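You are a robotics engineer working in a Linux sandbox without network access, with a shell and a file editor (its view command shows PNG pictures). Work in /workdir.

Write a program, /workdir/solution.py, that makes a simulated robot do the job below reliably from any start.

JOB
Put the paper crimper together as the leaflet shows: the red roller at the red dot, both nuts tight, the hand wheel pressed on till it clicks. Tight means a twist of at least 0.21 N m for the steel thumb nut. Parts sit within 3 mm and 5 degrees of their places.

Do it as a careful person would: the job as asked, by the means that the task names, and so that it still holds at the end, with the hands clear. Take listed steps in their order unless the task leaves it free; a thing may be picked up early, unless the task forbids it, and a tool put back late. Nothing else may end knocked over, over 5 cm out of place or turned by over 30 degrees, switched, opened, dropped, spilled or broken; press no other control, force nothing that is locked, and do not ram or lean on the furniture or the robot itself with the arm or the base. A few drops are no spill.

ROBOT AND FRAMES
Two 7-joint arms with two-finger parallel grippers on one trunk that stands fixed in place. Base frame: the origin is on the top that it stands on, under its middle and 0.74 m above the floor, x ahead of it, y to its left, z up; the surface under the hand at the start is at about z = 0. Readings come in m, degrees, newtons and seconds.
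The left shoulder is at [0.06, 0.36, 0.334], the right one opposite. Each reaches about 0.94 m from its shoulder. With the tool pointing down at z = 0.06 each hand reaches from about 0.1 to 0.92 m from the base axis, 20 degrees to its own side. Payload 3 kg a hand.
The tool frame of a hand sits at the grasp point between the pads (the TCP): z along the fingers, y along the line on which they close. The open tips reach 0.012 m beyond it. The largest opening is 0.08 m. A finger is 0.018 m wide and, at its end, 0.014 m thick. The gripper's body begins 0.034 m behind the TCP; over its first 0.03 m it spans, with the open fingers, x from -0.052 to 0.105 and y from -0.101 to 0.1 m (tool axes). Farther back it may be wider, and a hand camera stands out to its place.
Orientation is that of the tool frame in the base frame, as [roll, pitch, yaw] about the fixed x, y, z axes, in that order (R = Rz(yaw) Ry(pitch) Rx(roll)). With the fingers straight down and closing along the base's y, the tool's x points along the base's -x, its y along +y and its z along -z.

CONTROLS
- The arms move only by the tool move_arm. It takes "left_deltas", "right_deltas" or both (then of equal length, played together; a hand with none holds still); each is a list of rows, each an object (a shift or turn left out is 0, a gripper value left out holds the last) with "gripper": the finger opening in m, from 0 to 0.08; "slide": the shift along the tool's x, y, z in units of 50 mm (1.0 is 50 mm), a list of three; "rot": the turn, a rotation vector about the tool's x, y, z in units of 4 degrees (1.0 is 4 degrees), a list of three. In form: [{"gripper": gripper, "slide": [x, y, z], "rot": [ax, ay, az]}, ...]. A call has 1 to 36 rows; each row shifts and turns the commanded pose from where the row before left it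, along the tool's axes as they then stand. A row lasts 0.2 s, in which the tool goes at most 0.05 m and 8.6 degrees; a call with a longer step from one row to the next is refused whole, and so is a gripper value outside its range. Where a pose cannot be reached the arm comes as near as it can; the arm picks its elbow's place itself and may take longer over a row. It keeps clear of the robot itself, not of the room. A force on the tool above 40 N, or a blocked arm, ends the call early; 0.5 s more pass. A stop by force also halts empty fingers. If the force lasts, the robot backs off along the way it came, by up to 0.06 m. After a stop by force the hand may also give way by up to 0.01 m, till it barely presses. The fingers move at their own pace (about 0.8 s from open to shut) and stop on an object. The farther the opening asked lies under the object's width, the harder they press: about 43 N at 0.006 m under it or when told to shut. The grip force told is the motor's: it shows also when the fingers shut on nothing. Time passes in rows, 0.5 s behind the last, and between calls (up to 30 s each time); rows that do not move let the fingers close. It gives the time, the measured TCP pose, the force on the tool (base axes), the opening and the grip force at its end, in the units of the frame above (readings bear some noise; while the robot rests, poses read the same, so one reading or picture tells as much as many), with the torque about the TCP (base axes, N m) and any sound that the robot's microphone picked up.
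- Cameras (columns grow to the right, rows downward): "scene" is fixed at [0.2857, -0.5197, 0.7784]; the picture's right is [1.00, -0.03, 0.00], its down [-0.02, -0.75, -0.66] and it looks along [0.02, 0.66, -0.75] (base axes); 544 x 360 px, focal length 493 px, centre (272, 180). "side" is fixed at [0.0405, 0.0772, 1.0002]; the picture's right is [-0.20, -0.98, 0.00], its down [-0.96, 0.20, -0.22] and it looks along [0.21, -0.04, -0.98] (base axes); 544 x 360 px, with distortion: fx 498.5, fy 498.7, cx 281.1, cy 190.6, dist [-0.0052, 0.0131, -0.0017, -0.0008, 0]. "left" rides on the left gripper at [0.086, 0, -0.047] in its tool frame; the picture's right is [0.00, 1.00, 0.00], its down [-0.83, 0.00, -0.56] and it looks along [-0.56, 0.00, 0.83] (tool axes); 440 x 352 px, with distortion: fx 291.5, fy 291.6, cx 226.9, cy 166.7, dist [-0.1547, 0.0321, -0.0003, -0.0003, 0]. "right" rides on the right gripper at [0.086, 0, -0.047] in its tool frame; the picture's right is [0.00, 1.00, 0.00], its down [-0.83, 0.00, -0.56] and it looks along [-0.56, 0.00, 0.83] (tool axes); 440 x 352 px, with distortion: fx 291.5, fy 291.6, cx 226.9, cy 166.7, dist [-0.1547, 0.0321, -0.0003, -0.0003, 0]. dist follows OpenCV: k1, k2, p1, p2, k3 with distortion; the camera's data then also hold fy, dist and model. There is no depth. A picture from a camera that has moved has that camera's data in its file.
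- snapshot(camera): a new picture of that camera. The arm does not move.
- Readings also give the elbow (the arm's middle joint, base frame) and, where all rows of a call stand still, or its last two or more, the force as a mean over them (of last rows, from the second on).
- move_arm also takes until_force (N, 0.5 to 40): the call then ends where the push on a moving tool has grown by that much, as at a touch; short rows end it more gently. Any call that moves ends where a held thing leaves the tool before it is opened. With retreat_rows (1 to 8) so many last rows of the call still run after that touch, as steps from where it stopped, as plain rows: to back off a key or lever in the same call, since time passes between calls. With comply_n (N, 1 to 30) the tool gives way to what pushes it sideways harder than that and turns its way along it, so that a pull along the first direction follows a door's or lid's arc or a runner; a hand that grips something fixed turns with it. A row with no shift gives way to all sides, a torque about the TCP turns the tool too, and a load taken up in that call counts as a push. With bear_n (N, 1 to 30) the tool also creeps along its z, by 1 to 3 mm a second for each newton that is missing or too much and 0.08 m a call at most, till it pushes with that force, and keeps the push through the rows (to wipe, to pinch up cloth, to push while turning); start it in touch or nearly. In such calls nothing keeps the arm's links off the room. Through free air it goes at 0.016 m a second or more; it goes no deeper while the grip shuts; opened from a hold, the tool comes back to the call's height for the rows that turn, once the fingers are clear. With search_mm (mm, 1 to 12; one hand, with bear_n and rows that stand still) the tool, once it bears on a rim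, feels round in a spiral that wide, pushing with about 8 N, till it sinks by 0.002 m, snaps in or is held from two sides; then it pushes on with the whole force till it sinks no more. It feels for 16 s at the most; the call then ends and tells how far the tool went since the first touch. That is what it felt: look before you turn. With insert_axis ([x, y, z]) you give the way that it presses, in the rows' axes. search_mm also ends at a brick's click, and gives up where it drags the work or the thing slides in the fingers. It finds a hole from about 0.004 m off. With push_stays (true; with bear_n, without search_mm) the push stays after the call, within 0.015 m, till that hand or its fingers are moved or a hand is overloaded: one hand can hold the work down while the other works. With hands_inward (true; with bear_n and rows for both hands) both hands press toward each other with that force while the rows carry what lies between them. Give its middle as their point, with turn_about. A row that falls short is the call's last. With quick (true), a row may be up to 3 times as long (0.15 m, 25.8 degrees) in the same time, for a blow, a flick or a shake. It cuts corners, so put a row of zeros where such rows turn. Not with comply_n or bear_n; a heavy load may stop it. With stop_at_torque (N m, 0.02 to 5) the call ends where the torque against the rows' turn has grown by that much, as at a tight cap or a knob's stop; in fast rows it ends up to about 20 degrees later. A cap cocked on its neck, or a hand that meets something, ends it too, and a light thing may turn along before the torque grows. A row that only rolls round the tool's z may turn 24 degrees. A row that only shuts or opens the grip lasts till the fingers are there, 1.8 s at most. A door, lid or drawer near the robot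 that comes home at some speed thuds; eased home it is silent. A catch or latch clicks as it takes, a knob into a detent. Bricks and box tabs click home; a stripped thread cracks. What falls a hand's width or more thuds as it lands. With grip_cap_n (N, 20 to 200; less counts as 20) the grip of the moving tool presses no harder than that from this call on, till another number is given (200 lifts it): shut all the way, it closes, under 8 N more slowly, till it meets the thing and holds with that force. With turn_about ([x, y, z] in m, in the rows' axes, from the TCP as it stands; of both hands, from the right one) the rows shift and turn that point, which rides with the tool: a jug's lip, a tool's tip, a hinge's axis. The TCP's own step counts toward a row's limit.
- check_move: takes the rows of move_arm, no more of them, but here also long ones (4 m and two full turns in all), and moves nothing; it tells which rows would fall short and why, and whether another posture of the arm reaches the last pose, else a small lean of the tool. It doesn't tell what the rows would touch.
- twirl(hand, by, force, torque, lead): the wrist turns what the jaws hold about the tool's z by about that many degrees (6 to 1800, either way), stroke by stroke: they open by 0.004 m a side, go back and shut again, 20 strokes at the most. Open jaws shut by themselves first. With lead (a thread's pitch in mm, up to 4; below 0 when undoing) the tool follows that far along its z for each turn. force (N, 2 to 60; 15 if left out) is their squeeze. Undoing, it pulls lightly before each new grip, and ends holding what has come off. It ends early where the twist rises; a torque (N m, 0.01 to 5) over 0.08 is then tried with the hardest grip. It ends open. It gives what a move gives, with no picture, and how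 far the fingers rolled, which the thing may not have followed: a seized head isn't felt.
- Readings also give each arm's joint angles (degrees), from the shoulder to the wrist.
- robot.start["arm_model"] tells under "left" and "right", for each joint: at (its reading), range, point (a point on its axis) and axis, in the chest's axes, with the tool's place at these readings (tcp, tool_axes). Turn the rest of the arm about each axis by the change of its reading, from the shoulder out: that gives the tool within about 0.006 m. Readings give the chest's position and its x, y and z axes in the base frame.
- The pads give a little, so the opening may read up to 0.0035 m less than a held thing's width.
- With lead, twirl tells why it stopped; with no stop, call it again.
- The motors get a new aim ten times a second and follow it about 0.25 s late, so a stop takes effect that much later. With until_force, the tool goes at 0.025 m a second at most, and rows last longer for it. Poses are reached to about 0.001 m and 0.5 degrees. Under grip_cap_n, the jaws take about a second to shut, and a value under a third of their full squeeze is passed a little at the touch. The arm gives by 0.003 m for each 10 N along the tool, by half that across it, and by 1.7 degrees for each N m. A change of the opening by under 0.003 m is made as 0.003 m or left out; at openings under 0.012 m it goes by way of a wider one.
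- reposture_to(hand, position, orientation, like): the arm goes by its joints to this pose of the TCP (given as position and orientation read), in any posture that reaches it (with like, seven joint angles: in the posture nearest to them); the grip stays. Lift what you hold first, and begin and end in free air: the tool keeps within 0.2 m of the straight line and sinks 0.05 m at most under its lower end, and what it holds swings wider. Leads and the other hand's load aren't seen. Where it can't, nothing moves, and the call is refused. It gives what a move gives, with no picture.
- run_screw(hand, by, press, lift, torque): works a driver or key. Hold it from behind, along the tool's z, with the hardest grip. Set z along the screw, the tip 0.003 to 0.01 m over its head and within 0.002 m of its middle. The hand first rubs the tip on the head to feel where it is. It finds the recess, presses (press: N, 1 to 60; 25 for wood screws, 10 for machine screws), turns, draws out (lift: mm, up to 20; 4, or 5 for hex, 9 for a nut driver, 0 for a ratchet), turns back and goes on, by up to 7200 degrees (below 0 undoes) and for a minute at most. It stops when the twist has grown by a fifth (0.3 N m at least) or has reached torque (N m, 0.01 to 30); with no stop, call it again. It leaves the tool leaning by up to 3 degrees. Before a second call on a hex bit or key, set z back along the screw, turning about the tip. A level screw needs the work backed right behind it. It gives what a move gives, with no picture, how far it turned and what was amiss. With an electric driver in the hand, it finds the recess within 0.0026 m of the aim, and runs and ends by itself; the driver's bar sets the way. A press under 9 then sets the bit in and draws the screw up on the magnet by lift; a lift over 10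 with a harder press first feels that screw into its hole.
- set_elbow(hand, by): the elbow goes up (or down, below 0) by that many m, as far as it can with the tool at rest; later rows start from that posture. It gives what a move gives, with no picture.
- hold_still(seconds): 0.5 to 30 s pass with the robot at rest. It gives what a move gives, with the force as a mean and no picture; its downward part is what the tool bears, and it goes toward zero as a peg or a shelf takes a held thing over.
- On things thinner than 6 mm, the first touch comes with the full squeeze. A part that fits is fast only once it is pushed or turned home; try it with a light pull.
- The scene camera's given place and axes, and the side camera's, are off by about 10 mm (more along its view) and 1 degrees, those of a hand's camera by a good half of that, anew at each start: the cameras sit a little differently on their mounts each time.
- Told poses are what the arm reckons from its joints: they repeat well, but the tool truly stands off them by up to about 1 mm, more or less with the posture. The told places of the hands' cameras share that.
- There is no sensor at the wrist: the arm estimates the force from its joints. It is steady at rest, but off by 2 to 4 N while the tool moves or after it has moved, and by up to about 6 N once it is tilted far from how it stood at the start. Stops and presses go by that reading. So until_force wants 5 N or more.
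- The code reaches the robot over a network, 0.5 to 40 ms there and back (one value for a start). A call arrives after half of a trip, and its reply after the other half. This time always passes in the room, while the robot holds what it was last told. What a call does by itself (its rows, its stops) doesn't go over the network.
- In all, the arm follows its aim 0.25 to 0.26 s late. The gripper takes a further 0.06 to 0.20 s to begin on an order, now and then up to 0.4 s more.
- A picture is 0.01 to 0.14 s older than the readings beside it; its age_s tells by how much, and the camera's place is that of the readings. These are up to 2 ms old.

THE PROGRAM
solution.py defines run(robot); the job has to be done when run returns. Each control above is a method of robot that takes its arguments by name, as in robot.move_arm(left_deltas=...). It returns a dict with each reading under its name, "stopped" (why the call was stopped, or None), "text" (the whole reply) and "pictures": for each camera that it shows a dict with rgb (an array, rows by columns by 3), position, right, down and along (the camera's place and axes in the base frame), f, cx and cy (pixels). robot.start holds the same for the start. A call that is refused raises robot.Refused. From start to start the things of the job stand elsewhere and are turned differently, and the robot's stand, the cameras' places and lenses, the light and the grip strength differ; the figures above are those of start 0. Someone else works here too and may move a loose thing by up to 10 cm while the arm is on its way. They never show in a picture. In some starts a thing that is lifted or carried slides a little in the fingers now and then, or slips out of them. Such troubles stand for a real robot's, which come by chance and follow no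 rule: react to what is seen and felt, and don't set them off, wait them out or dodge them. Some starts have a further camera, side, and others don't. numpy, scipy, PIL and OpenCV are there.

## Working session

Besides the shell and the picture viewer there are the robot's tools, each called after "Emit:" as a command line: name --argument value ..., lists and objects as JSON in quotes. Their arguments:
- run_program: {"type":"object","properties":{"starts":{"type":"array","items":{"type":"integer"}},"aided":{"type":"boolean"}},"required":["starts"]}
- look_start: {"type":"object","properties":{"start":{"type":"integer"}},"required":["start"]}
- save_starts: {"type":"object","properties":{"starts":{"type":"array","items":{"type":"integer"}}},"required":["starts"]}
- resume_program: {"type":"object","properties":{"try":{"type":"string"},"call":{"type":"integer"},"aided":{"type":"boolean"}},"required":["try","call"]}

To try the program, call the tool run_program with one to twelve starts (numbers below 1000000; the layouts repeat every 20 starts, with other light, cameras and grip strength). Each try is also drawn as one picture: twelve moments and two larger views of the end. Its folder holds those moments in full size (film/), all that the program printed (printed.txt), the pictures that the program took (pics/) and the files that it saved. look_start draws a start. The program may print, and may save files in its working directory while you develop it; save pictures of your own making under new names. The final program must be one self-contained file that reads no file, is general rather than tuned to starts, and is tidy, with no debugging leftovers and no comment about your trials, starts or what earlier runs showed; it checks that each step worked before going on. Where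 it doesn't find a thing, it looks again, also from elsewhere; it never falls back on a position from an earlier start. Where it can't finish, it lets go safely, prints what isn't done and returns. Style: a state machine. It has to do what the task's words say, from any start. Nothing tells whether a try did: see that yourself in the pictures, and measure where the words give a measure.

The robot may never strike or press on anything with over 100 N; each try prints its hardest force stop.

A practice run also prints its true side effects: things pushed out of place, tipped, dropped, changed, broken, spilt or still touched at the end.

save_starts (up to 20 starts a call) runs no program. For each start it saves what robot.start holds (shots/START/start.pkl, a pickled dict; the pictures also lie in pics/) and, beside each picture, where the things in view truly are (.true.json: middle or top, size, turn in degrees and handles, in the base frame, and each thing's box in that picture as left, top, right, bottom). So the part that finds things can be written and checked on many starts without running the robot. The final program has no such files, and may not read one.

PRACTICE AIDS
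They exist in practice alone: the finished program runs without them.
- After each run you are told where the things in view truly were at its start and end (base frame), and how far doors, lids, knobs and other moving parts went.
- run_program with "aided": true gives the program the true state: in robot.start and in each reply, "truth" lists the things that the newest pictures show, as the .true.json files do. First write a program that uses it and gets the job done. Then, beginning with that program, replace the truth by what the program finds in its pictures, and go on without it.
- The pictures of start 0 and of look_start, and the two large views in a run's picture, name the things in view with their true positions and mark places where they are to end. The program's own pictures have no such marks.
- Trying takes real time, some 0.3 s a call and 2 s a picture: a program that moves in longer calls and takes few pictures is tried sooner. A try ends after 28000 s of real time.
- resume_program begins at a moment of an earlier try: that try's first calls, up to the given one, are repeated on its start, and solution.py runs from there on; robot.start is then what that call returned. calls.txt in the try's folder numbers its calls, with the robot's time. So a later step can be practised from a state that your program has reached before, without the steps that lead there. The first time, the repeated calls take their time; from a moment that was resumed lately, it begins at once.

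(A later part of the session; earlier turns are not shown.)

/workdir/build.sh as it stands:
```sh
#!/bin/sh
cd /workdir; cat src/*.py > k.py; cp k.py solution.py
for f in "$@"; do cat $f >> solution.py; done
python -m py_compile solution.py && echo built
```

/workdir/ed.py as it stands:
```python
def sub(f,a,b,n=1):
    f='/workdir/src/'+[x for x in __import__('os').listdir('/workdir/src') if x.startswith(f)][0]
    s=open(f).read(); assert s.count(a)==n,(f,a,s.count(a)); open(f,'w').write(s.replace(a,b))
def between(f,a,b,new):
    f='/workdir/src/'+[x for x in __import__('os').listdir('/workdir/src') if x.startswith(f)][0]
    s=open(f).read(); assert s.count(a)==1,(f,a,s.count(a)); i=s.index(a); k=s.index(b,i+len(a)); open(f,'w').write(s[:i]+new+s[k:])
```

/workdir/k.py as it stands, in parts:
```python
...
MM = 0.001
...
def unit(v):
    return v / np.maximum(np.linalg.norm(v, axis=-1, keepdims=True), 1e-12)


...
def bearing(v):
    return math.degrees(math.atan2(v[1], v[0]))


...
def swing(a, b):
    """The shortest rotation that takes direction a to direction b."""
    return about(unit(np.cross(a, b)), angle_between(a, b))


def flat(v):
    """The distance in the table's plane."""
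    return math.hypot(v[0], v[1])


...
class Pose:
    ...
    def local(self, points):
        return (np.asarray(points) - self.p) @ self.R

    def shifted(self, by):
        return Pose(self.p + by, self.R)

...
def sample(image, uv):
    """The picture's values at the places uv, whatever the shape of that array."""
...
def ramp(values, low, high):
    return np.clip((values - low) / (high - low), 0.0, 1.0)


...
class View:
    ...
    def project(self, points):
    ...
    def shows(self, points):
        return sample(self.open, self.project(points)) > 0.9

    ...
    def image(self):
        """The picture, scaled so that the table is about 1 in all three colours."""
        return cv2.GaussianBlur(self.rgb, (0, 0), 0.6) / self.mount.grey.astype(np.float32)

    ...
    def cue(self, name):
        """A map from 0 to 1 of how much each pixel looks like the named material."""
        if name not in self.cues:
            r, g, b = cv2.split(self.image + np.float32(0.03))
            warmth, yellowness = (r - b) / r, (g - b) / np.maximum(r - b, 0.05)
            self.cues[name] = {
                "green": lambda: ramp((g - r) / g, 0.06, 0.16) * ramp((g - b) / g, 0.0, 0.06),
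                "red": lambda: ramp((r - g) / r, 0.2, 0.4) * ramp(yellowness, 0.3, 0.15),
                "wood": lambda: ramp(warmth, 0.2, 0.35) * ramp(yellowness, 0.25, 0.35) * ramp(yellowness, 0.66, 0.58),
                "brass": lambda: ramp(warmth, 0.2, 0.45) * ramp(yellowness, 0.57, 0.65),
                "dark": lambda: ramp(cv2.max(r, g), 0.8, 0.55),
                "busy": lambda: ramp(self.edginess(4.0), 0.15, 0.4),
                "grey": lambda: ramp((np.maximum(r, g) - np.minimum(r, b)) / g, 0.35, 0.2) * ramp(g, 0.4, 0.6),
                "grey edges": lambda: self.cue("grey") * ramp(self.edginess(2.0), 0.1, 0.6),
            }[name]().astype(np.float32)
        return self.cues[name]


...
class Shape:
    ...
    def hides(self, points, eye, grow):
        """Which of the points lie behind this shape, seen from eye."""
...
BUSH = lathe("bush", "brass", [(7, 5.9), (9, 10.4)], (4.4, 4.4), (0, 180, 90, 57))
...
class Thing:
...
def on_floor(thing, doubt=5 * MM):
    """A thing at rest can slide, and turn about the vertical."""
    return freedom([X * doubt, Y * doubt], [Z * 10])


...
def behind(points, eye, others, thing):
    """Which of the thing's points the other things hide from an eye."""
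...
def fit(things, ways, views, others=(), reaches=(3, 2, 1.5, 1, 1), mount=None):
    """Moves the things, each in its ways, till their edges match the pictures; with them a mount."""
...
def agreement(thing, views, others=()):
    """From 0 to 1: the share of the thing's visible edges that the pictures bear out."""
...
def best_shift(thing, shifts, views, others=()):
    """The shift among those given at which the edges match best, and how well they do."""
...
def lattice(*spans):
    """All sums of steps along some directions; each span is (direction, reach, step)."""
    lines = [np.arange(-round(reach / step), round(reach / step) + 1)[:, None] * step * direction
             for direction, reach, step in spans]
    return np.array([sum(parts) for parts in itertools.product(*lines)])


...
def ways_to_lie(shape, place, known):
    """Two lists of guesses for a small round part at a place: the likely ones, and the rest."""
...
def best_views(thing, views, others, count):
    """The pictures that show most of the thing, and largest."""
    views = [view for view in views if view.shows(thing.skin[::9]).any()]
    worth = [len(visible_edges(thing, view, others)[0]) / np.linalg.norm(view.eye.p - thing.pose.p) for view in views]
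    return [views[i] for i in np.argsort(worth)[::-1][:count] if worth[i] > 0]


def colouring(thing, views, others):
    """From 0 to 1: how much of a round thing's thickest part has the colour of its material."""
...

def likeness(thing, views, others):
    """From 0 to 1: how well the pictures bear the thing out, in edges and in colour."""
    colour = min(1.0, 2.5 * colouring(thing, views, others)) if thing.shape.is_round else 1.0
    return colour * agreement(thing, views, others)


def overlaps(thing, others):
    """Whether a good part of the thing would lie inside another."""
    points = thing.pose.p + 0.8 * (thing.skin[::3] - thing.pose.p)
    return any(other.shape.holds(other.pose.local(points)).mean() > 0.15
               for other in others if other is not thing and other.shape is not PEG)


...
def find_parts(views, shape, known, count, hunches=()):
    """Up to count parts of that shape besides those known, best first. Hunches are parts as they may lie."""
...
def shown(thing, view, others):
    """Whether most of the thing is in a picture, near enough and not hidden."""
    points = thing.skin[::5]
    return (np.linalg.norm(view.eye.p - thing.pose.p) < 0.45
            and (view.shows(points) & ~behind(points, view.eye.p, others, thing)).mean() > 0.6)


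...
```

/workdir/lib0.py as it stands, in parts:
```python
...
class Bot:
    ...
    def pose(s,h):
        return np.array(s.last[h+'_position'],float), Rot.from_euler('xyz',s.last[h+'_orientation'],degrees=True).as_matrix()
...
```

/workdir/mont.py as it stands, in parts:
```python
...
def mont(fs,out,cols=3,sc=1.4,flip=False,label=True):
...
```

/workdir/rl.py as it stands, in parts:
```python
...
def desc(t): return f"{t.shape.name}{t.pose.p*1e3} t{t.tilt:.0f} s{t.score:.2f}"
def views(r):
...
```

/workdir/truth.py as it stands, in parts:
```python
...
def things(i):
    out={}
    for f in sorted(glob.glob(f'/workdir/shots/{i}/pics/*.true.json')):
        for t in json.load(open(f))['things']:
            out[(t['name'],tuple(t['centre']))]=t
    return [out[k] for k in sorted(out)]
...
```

View /tmp/m.png

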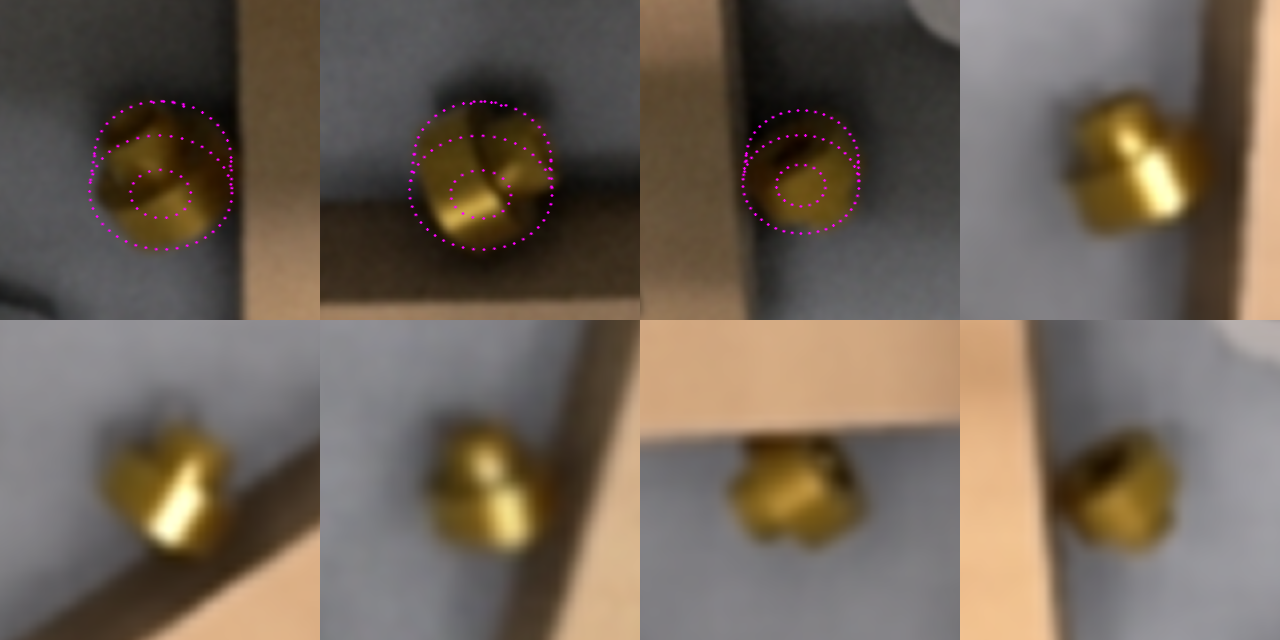

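```bash
cd /workdir && export OMP_NUM_THREADS=1 OPENBLAS_NUM_THREADS=1 && cat > t25.py <<'E'
from rl import *
import sys
A=views('031_start9'); t0=[v for v in A if 285<v.n<=299][0].things[-1]
groups={}
for v in A:
    if v.tag in('begin','survey','inspect'):
        if not groups or v.n-last>6 or v.tag!=ltag: groups[v.n]=[]; k=v.n
        groups[k].append(v); last=v.n; ltag=v.tag
K0=[v for v in A if v.tag=='approach'][0].things
for k,V in list(groups.items())[:9]:
    K=[x for x in (V[0].things or K0) if not(x.shape is BUSH and flat(x.pose.p-t0.pose.p)<.02)]
    if not any(shown(t0,v,K) for v in V): continue
    rounds=ways_to_lie(BUSH,t0.pose.p,K); views_=best_views(t0,V,K,7); out=[]
    shifts = lattice((X, 9 * MM, 1.5 * MM), (Y, 9 * MM, 1.5 * MM))
    for g in rounds[0]+rounds[1]:
        s,m=best_shift(g,shifts,views_,K); u=Thing(BUSH,g.pose.shifted(s)); fit([u],[on_floor(u)],views_,K,(2,1.5,1,1)); u.score=likeness(u,views_,K); out.append((u.score,m,u))
    out.sort(key=lambda x:-x[0]); seen=set()
    print(k,V[0].tag,len(V),[desc(x) for x in find_parts(V,BUSH,K,1)])
    for s,m,u in out:
        key=(round(u.tilt),round(bearing(u.pose.axis)/40) if u.tilt>5 else 0)
        if key not in seen and len(seen)<4: seen.add(key); print('    ',desc(u),'b%.0f m%.2f col %.2f'%(bearing(u.pose.axis),m,colouring(u,views_,K)))
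E
timeout 500 python t25.py
```

```text
5 begin 14 ['bush[457.1  17.7  10.4] t90 s0.34']
     bush[454.9  17.4   8. ] t0 s0.34 b0 m0.50 col 0.76
     bush[457.1  17.6  10.4] t90 s0.32 b-151 m0.20 col 0.81
     bush[455.2  17.6   8. ] t180 s0.29 b-0 m0.46 col 0.64
     bush[457.1  16.7   9.3] t57 s0.27 b139 m0.38 col 0.82
80 inspect 3 ['bush[456.9  17.6  10.4] t90 s0.47']
     bush[456.9  17.6  10.4] t90 s0.47 b-150 m0.55 col 0.71
     bush[450.9  14.2  10.4] t90 s0.44 b29 m0.40 col 0.70
     bush[453.   13.    9.3] t57 s0.29 b60 m0.29 col 0.67
     bush[452.1  13.9   9.3] t57 s0.27 b48 m0.30 col 0.71
256 survey 14 ['bush[230.4 325.3   8. ] t0 s0.70']
     bush[455.   17.3   8. ] t0 s0.35 b0 m0.52 col 0.75
     bush[457.4  17.8  10.4] t90 s0.33 b-147 m0.23 col 0.83
     bush[455.2  17.7   8. ] t180 s0.29 b-0 m0.49 col 0.61
     bush[455.5  13.5   9.3] t57 s0.29 b89 m0.34 col 0.78
289 inspect 3 ['bush[457.1  18.5  10.4] t90 s0.30']
     bush[457.2  18.6  10.4] t90 s0.30 b-151 m0.33 col 0.70
     bush[451.4  15.   10.4] t90 s0.24 b30 m0.21 col 0.69
     bush[456.7  13.8  10.4] t90 s0.23 b-87 m0.16 col 0.39
     bush[456.8  13.6  10.4] t90 s0.22 b95 m0.18 col 0.72
306 survey 14 ['bush[455.2  17.8   8. ] t0 s0.36']
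     bush[455.1  17.3   8. ] t0 s0.37 b0 m0.55 col 0.73
     bush[457.3  17.7  10.4] t90 s0.34 b-148 m0.20 col 0.82
     bush[455.6  13.6   9.3] t57 s0.29 b91 m0.36 col 0.78
     bush[455.2  17.8   8. ] t180 s0.29 b-0 m0.51 col 0.61
360 survey 112 ['bush[455.3  16.1   4.6] t13 s0.44']
     bush[455.9  19.1   8. ] t0 s0.38 b0 m0.55 col 0.73
     bush[457.5  18.   10.4] t90 s0.31 b-150 m0.24 col 0.81
     bush[454.   23.    9.3] t57 s0.31 b-54 m0.40 col 0.85
     bush[455.9  18.3   9.3] t57 s0.30 b92 m0.48 col 0.71
```

```bash
cd /workdir && export OMP_NUM_THREADS=1 OPENBLAS_NUM_THREADS=1 && python - <<'E'
from ed import *
between('25','def likeness(','def overlaps(','''def silhouette(thing, views, others):
    """From 0 to 1: how well a small thing's outline fits the patch of its colour."""
    disc = np.array([(x, y) for x in range(-14, 15) for y in range(-14, 15) if math.hypot(x, y) < 14.5]) / 11
    alike = [other for other in others if other.shape.cue == thing.shape.cue]
    both, either = 0.0, 10.0
    for view in views:
        eye, size = view.eye.p, thing.shape.size
        rays = thing.pose.p + size * disc @ swing(Z, thing.pose.p - eye)[:, :2].T - eye
        front, back = (eye + rays + depth * unit(rays) for depth in (-size / 2, 0.1))
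        inside = thing.shape.hides(thing.pose.local(back), thing.pose.local(eye), 0.0)
        keep = view.shows(front) & ~behind(front, eye, others, thing) & (inside | ~behind(back, eye, alike, thing))
        colour = sample(view.cue(thing.shape.cue), view.project(front))
        both += np.minimum(colour, inside)[keep].sum()
        either += np.maximum(colour, inside)[keep].sum()
    return both / either


def likeness(thing, views, others):
    """From 0 to 1: how well the pictures bear the thing out, in edges and in colour.

    The edges of brass drown in its glints, so there the outline counts as much.
    """
    edges = agreement(thing, views, others)
    if thing.shape.cue == "brass":
        return (edges + ramp(silhouette(thing, views, others), 0.4, 1.0)) / 2
    return edges * min(1.0, 2.5 * colouring(thing, views, others)) if thing.shape.is_round else edges


''')
sub('10','''                "brass": lambda: ramp(warmth, 0.2, 0.45) * ramp(yellowness, 0.57, 0.65),
''','''                "brass": lambda: cv2.morphologyEx(ramp(warmth, 0.2, 0.45) * ramp(yellowness, 0.57, 0.65),
                                                  cv2.MORPH_CLOSE, np.ones((5, 5))),
''')
E
./build.sh; sed -i "s/'b%.0f m%.2f col %.2f'%(bearing(u.pose.axis),m,colouring(u,views_,K))/'b%.0f m%.2f sil %.2f'%(bearing(u.pose.axis),m,silhouette(u,views_,K))/" t25.py; timeout 500 python t25.py
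cat > t26.py <<'E'
from rl import *; from mont import mont
A=views('031_start9'); V=[v for v in A if 285<v.n<=299]; t=V[0].things[-1]; K=V[0].things[:-1]
V+=best_views(t,[v for v in A if v.tag=='begin'],K,5); ims=[]
for v in V:
    c=v.project(t.pose.p).astype(int); s=30
    im=np.dstack([v.cue('brass')*255]*3); rgb=v.image[:,:,::-1]*130
    ims.append(np.clip(np.vstack([a[max(0,c[1]-s):c[1]+s,max(0,c[0]-s):c[0]+s] for a in (rgb,im)]),0,255).astype(np.uint8))
mont(ims,'/tmp/m.png',8,2.6)
E
python t26.py
```

```text
built
5 begin 14 ['bush[457.1  17.7  10.4] t90 s0.42']
     bush[457.1  17.6  10.4] t90 s0.42 b-150 m0.32 sil 0.71
     bush[454.9  17.4   8. ] t0 s0.38 b0 m0.50 sil 0.66
     bush[456.5  15.6   9.3] t57 s0.35 b121 m0.39 sil 0.66
     bush[456.3  16.   10.4] t90 s0.35 b103 m0.29 sil 0.68
80 inspect 3 ['bush[456.9  17.6  10.4] t90 s0.46']
     bush[456.9  17.6  10.4] t90 s0.46 b-150 m0.55 sil 0.67
     bush[450.9  14.2  10.4] t90 s0.39 b29 m0.40 sil 0.61
     bush[452.3  17.2   9.3] t57 s0.35 b-13 m0.29 sil 0.66
     bush[454.7  18.7  10.4] t90 s0.33 b-101 m0.18 sil 0.66
256 survey 14 ['bush[230.3 325.4   8. ] t0 s0.72']
     bush[457.4  17.8  10.4] t90 s0.42 b-147 m0.23 sil 0.70
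     bush[455.   17.3   8. ] t0 s0.37 b0 m0.52 sil 0.64
     bush[455.4  15.7  10.4] t90 s0.36 b92 m0.27 sil 0.69
     bush[453.7  19.8  10.4] t90 s0.34 b-50 m0.27 sil 0.69
289 inspect 3 ['bush[457.1  18.5  10.4] t90 s0.34']
     bush[456.9  18.7  10.4] t90 s0.34 b-155 m0.24 sil 0.63
     bush[455.3  17.4   8. ] t0 s0.29 b0 m0.23 sil 0.63
     bush[454.8  19.5   9.3] t57 s0.27 b-59 m0.16 sil 0.61
     bush[456.1  15.8   9.3] t57 s0.27 b104 m0.20 sil 0.62
306 survey 14 ['bush[453.9  19.   10.4] t90 s0.38']
     bush[457.2  17.7  10.4] t90 s0.42 b-150 m0.31 sil 0.70
     bush[455.1  17.3   8. ] t0 s0.37 b0 m0.55 sil 0.63
     bush[454.2  19.5  10.4] t90 s0.37 b-51 m0.26 sil 0.69
     bush[456.   16.2  10.4] t90 s0.36 b97 m0.27 sil 0.69
360 survey 112 ['bush[454.2  18.2  10.4] t90 s0.40']
     bush[457.5  18.   10.4] t90 s0.43 b-150 m0.24 sil 0.72
     bush[454.6  18.7  10.4] t90 s0.42 b-47 m0.34 sil 0.75
     bush[455.9  19.1   8. ] t0 s0.40 b0 m0.55 sil 0.66
     bush[455.   16.9   8. ] t180 s0.37 b-0 m0.50 sil 0.67
```

View /tmp/m.png

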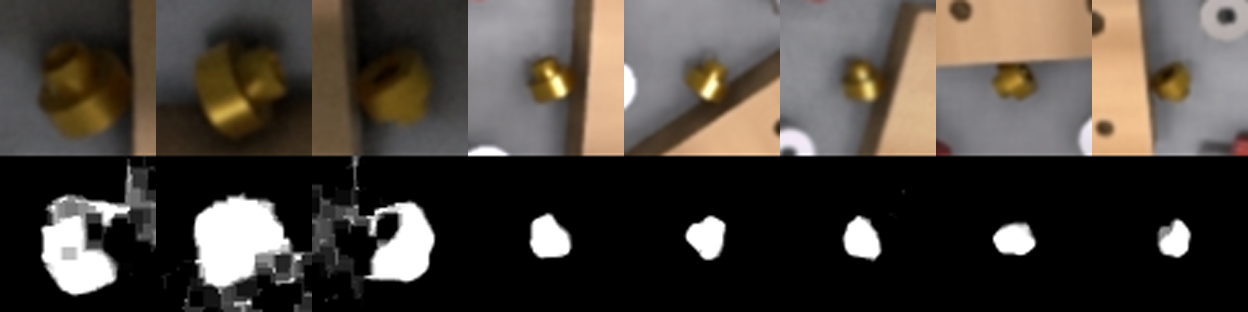

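```bash
cd /workdir && wc -l src/* && cat src/25_find.py
```

```text
   104 src/00_head.py
    25 src/05_dims.py
   146 src/10_view.py
   185 src/15_shapes.py
   142 src/20_fit.py
   270 src/25_find.py
    75 src/40_kin.py
    98 src/45_arm.py
   127 src/50_room.py
   231 src/55_plan.py
    48 src/60_travel.py
   200 src/70_bench.py
   168 src/75_errands.py
   398 src/80_job.py
  2217 total


# ---------------------------------------------------------------- finding things

CELL = 2.5 * MM
GRID = np.stack(np.meshgrid(np.arange(*AREA[0], CELL), np.arange(*AREA[1], CELL), [0.0], indexing="ij"), -1)[:, :, 0]


def consensus(views, cue, layers, known=()):
    """For some layers of points: how much the pictures agree that this material is there."""
    total, seen = np.zeros((2, *layers.shape[:-1]), np.float32)
    for view in views:
        shown = view.open_without(known)
        votes = sample(np.dstack([shown * view.cue(cue), shown]), view.project(layers))
        total += votes[..., 0]
        seen += votes[..., 1]
    return total / (seen + 0.5)


def levels(heights, grid=GRID):
    return np.array([grid + height * Z for height in heights], np.float32)


def rectangles(material, half, count):
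    """The best rectangular patches of a map that have these half sides, as (place, yaw)."""
    material = material.copy()
    reach = math.ceil((np.linalg.norm(half) + 12 * MM) / CELL)
    offsets = np.stack(np.mgrid[-reach:reach + 1, -reach:reach + 1], -1) * CELL
    matches = []
    for yaw in range(0, 180, 4):
        beyond = (np.abs(offsets @ about(Z, yaw)[:2, :2]) - half).max(-1)
        inside, around = beyond < 0, (beyond > 3 * MM) & (beyond < 12 * MM)
        matches.append(cv2.filter2D(material, -1, inside / inside.sum() - 0.7 * around / around.sum(),
                                    borderType=cv2.BORDER_CONSTANT))
    match, yaws = np.max(matches, 0), 4 * np.argmax(matches, 0)
    for _ in range(count):
        cell = np.unravel_index(match.argmax(), match.shape)
        if match[cell] < 0.15:
            return
        yield GRID[cell], yaws[cell]
        match[(np.abs((GRID - GRID[cell]) @ about(Z, yaws[cell]))[..., :2] < half + half.min()).all(-1)] = 0


def guess_slabs(views, shape, known=(), count=1):
    """First guesses of a flat shape's pose on the table."""
    material = consensus(views, shape.cue, levels([2 * shape.boxes[0, 1, 2]]), known)[0]
    return [resting(shape, place, 0.0, yaw=yaw) for place, yaw in rectangles(material, shape.boxes[0, 1, :2], count)]


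def peaks(material, width, count):
    """The places of a map's highest hills of about that width."""
    smooth = cv2.GaussianBlur(material, (0, 0), 0.25 * width / CELL)
    tops = np.argwhere((smooth == ndimage.maximum_filter(smooth, round(width / CELL))) & (smooth > 0.2))
    return [GRID[tuple(cell)] for cell in sorted(tops, key=lambda cell: -smooth[tuple(cell)])[:count]]


def floors_under(place, known, margin=0.0):
    """The heights at which something may lie at a place: the table, and the tops of flat things there."""
    floors = {0.0}
    for thing in known:
        if thing.shape in (BASE, PLATE, BLOCK):
            offset = np.abs(thing.pose.local(place * (1, 1, 0) + thing.pose.p[2] * Z))
            floors |= {round(thing.pose.p[2] + high[2], 3) for _, high in thing.shape.boxes
                       if (offset[:2] < high[:2] + margin).all()}
    return sorted(floors)


def ways_to_lie(shape, place, known):
    """Two lists of guesses for a small round part at a place: the likely ones, and the rest."""
    floors = floors_under(place, known, shape.radius)
    stacked = [2 * other.half for other in (BUSH, NUT, WHEEL)]
    return ([resting(shape, place, floor) for floor in floors + stacked],
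            [resting(shape, place, floor, tilt, yaw) for floor in floors for tilt in shape.tilts[1:]
             for yaw in (range(0, 360, 15) if tilt % 180 else [0])])


def ways_to_stand(shape, place, known):
    """As ways_to_lie for a long round part; a roller may stand with its shaft in a hole."""
    floors = floors_under(place, known, 8 * MM)
    floors += [floor - 20 * MM for floor in floors if floor > 20 * MM and shape is not SLEEVE]
    return ([resting(shape, place, floor, tilt) for floor in floors for tilt in shape.tilts if tilt != 90],)


def guess_rounds(views, shape, known, count):
    """First guesses of a round shape's pose: for each likely place, the ways it may lie there."""
    cue = "grey edges" if shape.cue == "grey" else shape.cue
    alike = [thing for thing in known if thing.shape is LEAFLET
             or thing.shape.is_round and shape.cue in (thing.shape.cue, "grey")]
    if shape.is_small:
        yield from (ways_to_lie(shape, thing.pose.p, known) for thing in known
                    if thing.shape.is_round and not thing.fixed and abs(thing.foot - 2 * shape.half) < 2.5 * MM
                    and floors_under(thing.pose.p, known, thing.shape.radius) == [0.0])
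        floors = [0.0, 0.01, 0.018, 0.026] + [thing.top for thing in known if thing.shape is PLATE and thing.fixed]
        material = consensus(views, cue, levels(np.array(floors) + 1.6 * shape.half), alike).max(0)
        yield from (ways_to_lie(shape, place, known) for place in peaks(material, 2 * shape.radius, count))
        return
    maps = consensus(views, cue, levels([shape.radius, 0.04, 0.06, 0.08]), alike)
    yield from (ways_to_stand(shape, place, known) for place in peaks(maps[1:].mean(0), 2 * shape.radius, count))
    bottom, top = shape.rounds[shape.rounds[:, 4].argmax(), 2:4]
    for place, yaw in rectangles(maps[0], np.array([(top - bottom) / 2, shape.radius]), count):
        yield ([resting(shape, place - (top + bottom) / 2 * heading(way), floor, 90, way)
                for floor in floors_under(place, known) for way in yaw + np.array([-4, 0, 4, 176, 180, 184])],)


def best_views(thing, views, others, count):
    """The pictures that show most of the thing, and largest."""
    views = [view for view in views if view.shows(thing.skin[::9]).any()]
    worth = [len(visible_edges(thing, view, others)[0]) / np.linalg.norm(view.eye.p - thing.pose.p) for view in views]
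    return [views[i] for i in np.argsort(worth)[::-1][:count] if worth[i] > 0]


def colouring(thing, views, others):
    """From 0 to 1: how much of a round thing's thickest part has the colour of its material."""
    x, y, bottom, top, radius = thing.shape.rounds[thing.shape.rounds[:, 4].argmax()]
    heights = np.linspace(bottom, top, 7)[1:-1]
    points = thing.pose.place(np.vstack([circle(x, y, z, 0.75 * radius, 1.0)[0] for z in heights]))
    votes = [[0.0]]
    for view in views:
        keep = view.shows(points) & ~behind(points, view.eye.p, others, thing)
        votes.append(sample(view.cue(thing.shape.cue), view.project(points))[keep])
    return np.concatenate(votes).mean()


def silhouette(thing, views, others):
    """From 0 to 1: how well a small thing's outline fits the patch of its colour."""
    disc = np.array([(x, y) for x in range(-14, 15) for y in range(-14, 15) if math.hypot(x, y) < 14.5]) / 11
    alike = [other for other in others if other.shape.cue == thing.shape.cue]
    both, either = 0.0, 10.0
    for view in views:
        eye, size = view.eye.p, thing.shape.size
        rays = thing.pose.p + size * disc @ swing(Z, thing.pose.p - eye)[:, :2].T - eye
        front, back = (eye + rays + depth * unit(rays) for depth in (-size / 2, 0.1))
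        inside = thing.shape.hides(thing.pose.local(back), thing.pose.local(eye), 0.0)
        keep = view.shows(front) & ~behind(front, eye, others, thing) & (inside | ~behind(back, eye, alike, thing))
        colour = sample(view.cue(thing.shape.cue), view.project(front))
        both += np.minimum(colour, inside)[keep].sum()
        either += np.maximum(colour, inside)[keep].sum()
    return both / either


def likeness(thing, views, others):
    """From 0 to 1: how well the pictures bear the thing out, in edges and in colour.

    The edges of brass drown in its glints, so there the outline counts as much.
    """
    edges = agreement(thing, views, others)
    if thing.shape.cue == "brass":
        return (edges + ramp(silhouette(thing, views, others), 0.4, 1.0)) / 2
    return edges * min(1.0, 2.5 * colouring(thing, views, others)) if thing.shape.is_round else edges


def overlaps(thing, others):
    """Whether a good part of the thing would lie inside another."""
    points = thing.pose.p + 0.8 * (thing.skin[::3] - thing.pose.p)
    return any(other.shape.holds(other.pose.local(points)).mean() > 0.15
               for other in others if other is not thing and other.shape is not PEG)


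def settle(rounds, views, known):
    """Fits the guesses for one place, a list at a time till one is sure, and gives the best or None."""
    shifts = lattice((X, 9 * MM, 1.5 * MM), (Y, 9 * MM, 1.5 * MM))
    views = best_views(max(rounds[0], key=lambda guess: guess.foot), views, known, 7)
    results = []
    for guesses in rounds if views else ():
        tried = []
        for guess in guesses:
            shift, match = best_shift(guess, shifts, views, known)
            tried.append((match, Thing(guess.shape, guess.pose.shifted(shift))))
        tried = [thing for _, thing in sorted(tried, key=lambda pair: -pair[0])]
        for thing in {*tried[:2], *{round(thing.tilt): thing for thing in tried[::-1]}.values()}:
            fit([thing], [on_floor(thing)], views, known, (2, 1.5, 1, 1))
            thing.score = 0.0 if overlaps(thing, known) else likeness(thing, views, known)
            results.append(thing)
        best = max(results, key=lambda thing: thing.score, default=None)
        if best and best.score > SURE + 0.05:
            return best
    if not results or best.score < 0.8 * SUSPECTED:
        return None
    leaning = replace(best)
    fit([leaning], [any_way(leaning)], views, known, (3, 2, 2, 1.5, 1, 1))
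    leaning.score = likeness(leaning, views, known)
    return leaning if leaning.score > best.score + 0.08 and not overlaps(leaning, known) else best


def find_parts(views, shape, known, count, hunches=()):
    """Up to count parts of that shape besides those known, best first. Hunches are parts as they may lie."""
    expected = [([hunch], *(ways_to_lie(shape, hunch.pose.p, known) if shape.is_small else ())) for hunch in hunches]
    if shape.is_round:
        places = guess_rounds(views, shape, known, count + 5)
    else:
        places = (([replace(guess, pose=guess.pose.shifted(floor * Z)) for floor in floors_under(guess.pose.p, known)],)
                  for guess in guess_slabs(views, shape, known, count + 2))
    found = []
    for rounds in itertools.chain(expected, places):
        thing = settle(rounds, views, known)
        if thing and thing.score > SUSPECTED and not mistaken(thing, views, known):
            found = [other for other in found if other.score > thing.score or not overlaps(other, [thing])]
            found += [] if overlaps(thing, found) else [thing]
        if sum(other.score > SURE for other in found) >= count:
            break
    return sorted(found, key=lambda thing: -thing.score)[:count]


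def mistaken(thing, views, known):
    """Whether a supposed bush looks more like a brass nut, which is no part of this kit."""
    if thing.shape is not BUSH or thing.score > SURE:
        return False
    rival = settle([[resting(BRASS_NUT, thing.pose.p, 0.0)]], views, known)
    return rival is not None and rival.score > thing.score


def find_dot(views, base, known):
    """The side of the base's x (1 or -1) on which the red dot is; None if no dot shows."""
    places = list(itertools.product((1, -1), (1, -1)))
    spots = np.array([circle(15.5 * MM * side, 22 * MM * edge, 9 * MM, 2 * MM)[0] for side, edge in places])
    redness = consensus(views, "red", base.pose.place(spots), [thing for thing in known if thing is not base]).mean(1)
    return places[redness.argmax()][0] if redness.max() > 0.3 + np.sort(redness)[-2] else None


def line_match(views, points, direction, known=()):
    """How well the pictures show an edge along direction, for each row of points."""
    total, seen = np.zeros((2, *points.shape[:-2]))
    for view in views:
        uv = view.project(points)
        normals = unit(view.project(points + MM * direction) - uv)[..., ::-1] * [1, -1]
        shown = sample(view.open_without(known), uv) * (view.eye.local(points)[..., 2] > 0.05)
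        total += (shown * alignment(view, uv, normals)).sum(-1)
        seen += shown.sum(-1)
    return total / (seen + 0.3 * points.shape[-2])


def first_hill(values):
    """The index of the first hill that is nearly as high as the highest."""
    foot = np.argmax(values > 0.6 * values.max())
    return foot + np.argmax(values[foot:foot + 4])


def find_leaflet(views, base, known):
    """The easel behind the base, by its foot line, its two side edges and its green pictures."""
    starts = base.pose.p * (1, 1, 0) + np.arange(0.09, 0.24, MM)[:, None] * X
    yaws = np.arange(-6.0, 6.1, 0.5)
    along = np.array([heading(90 + yaw) for yaw in yaws])[:, None, None]
    match = line_match(views, starts[:, None] + np.linspace(-0.14, 0.14, 30)[:, None] * along, along, known)
    row = match.max(1).argmax()
    R = about(Z, yaws[row]) @ about(Y, LEAFLET_LEAN - 90)
    length, width = 2 * LEAFLET.boxes[0, 1, :2]
    feet = starts[first_hill(match[row])] + np.arange(-width, width, MM)[:, None] * R[:, 1]
    face = feet[:, None] + np.linspace(0.0, 0.15, 25)[:, None] * R[:, 0]
    sides = ndimage.maximum_filter1d(line_match(views, face, R[:, 0], known), 5)
    green = np.cumsum(consensus(views, "green", face, known).sum(1))
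    apart = round(width / MM)
    between = green[apart:] - green[:-apart]
    middle = feet[(sides[apart:] + sides[:-apart] + between / (between.max() + 1e-6)).argmax() + apart // 2]
    return Thing(LEAFLET, Pose(middle + length / 2 * R[:, 0], R), fixed=True)


def find_wall(views, known):
    """The y of the foot of the wall on the left, as far out as the table can be seen."""
    ys = NEAREST_WALLS[1] + np.arange(-0.06, 0.17, MM)
    match = line_match(views, ys[:, None, None] * Y + np.linspace(0.2, 0.6, 40)[:, None] * X, X, known)
    return ys[first_hill(match)]


def find_clutter(views, known):
    """Points of whatever else stands on the bench: all pictures show something unknown there."""
    layers = levels(np.arange(0.015, 0.14, 0.015), GRID[::3, ::3])
    busy = consensus(views, "busy", layers, known) > 0.6
    points = layers[ndimage.binary_opening(np.logical_and.accumulate(busy), np.ones((1, 2, 2)))]
    apart = cKDTree(np.vstack([thing.skin[:, :2] for thing in known])).query(points[:, :2])[0]
    return points[apart > 0.03]
```

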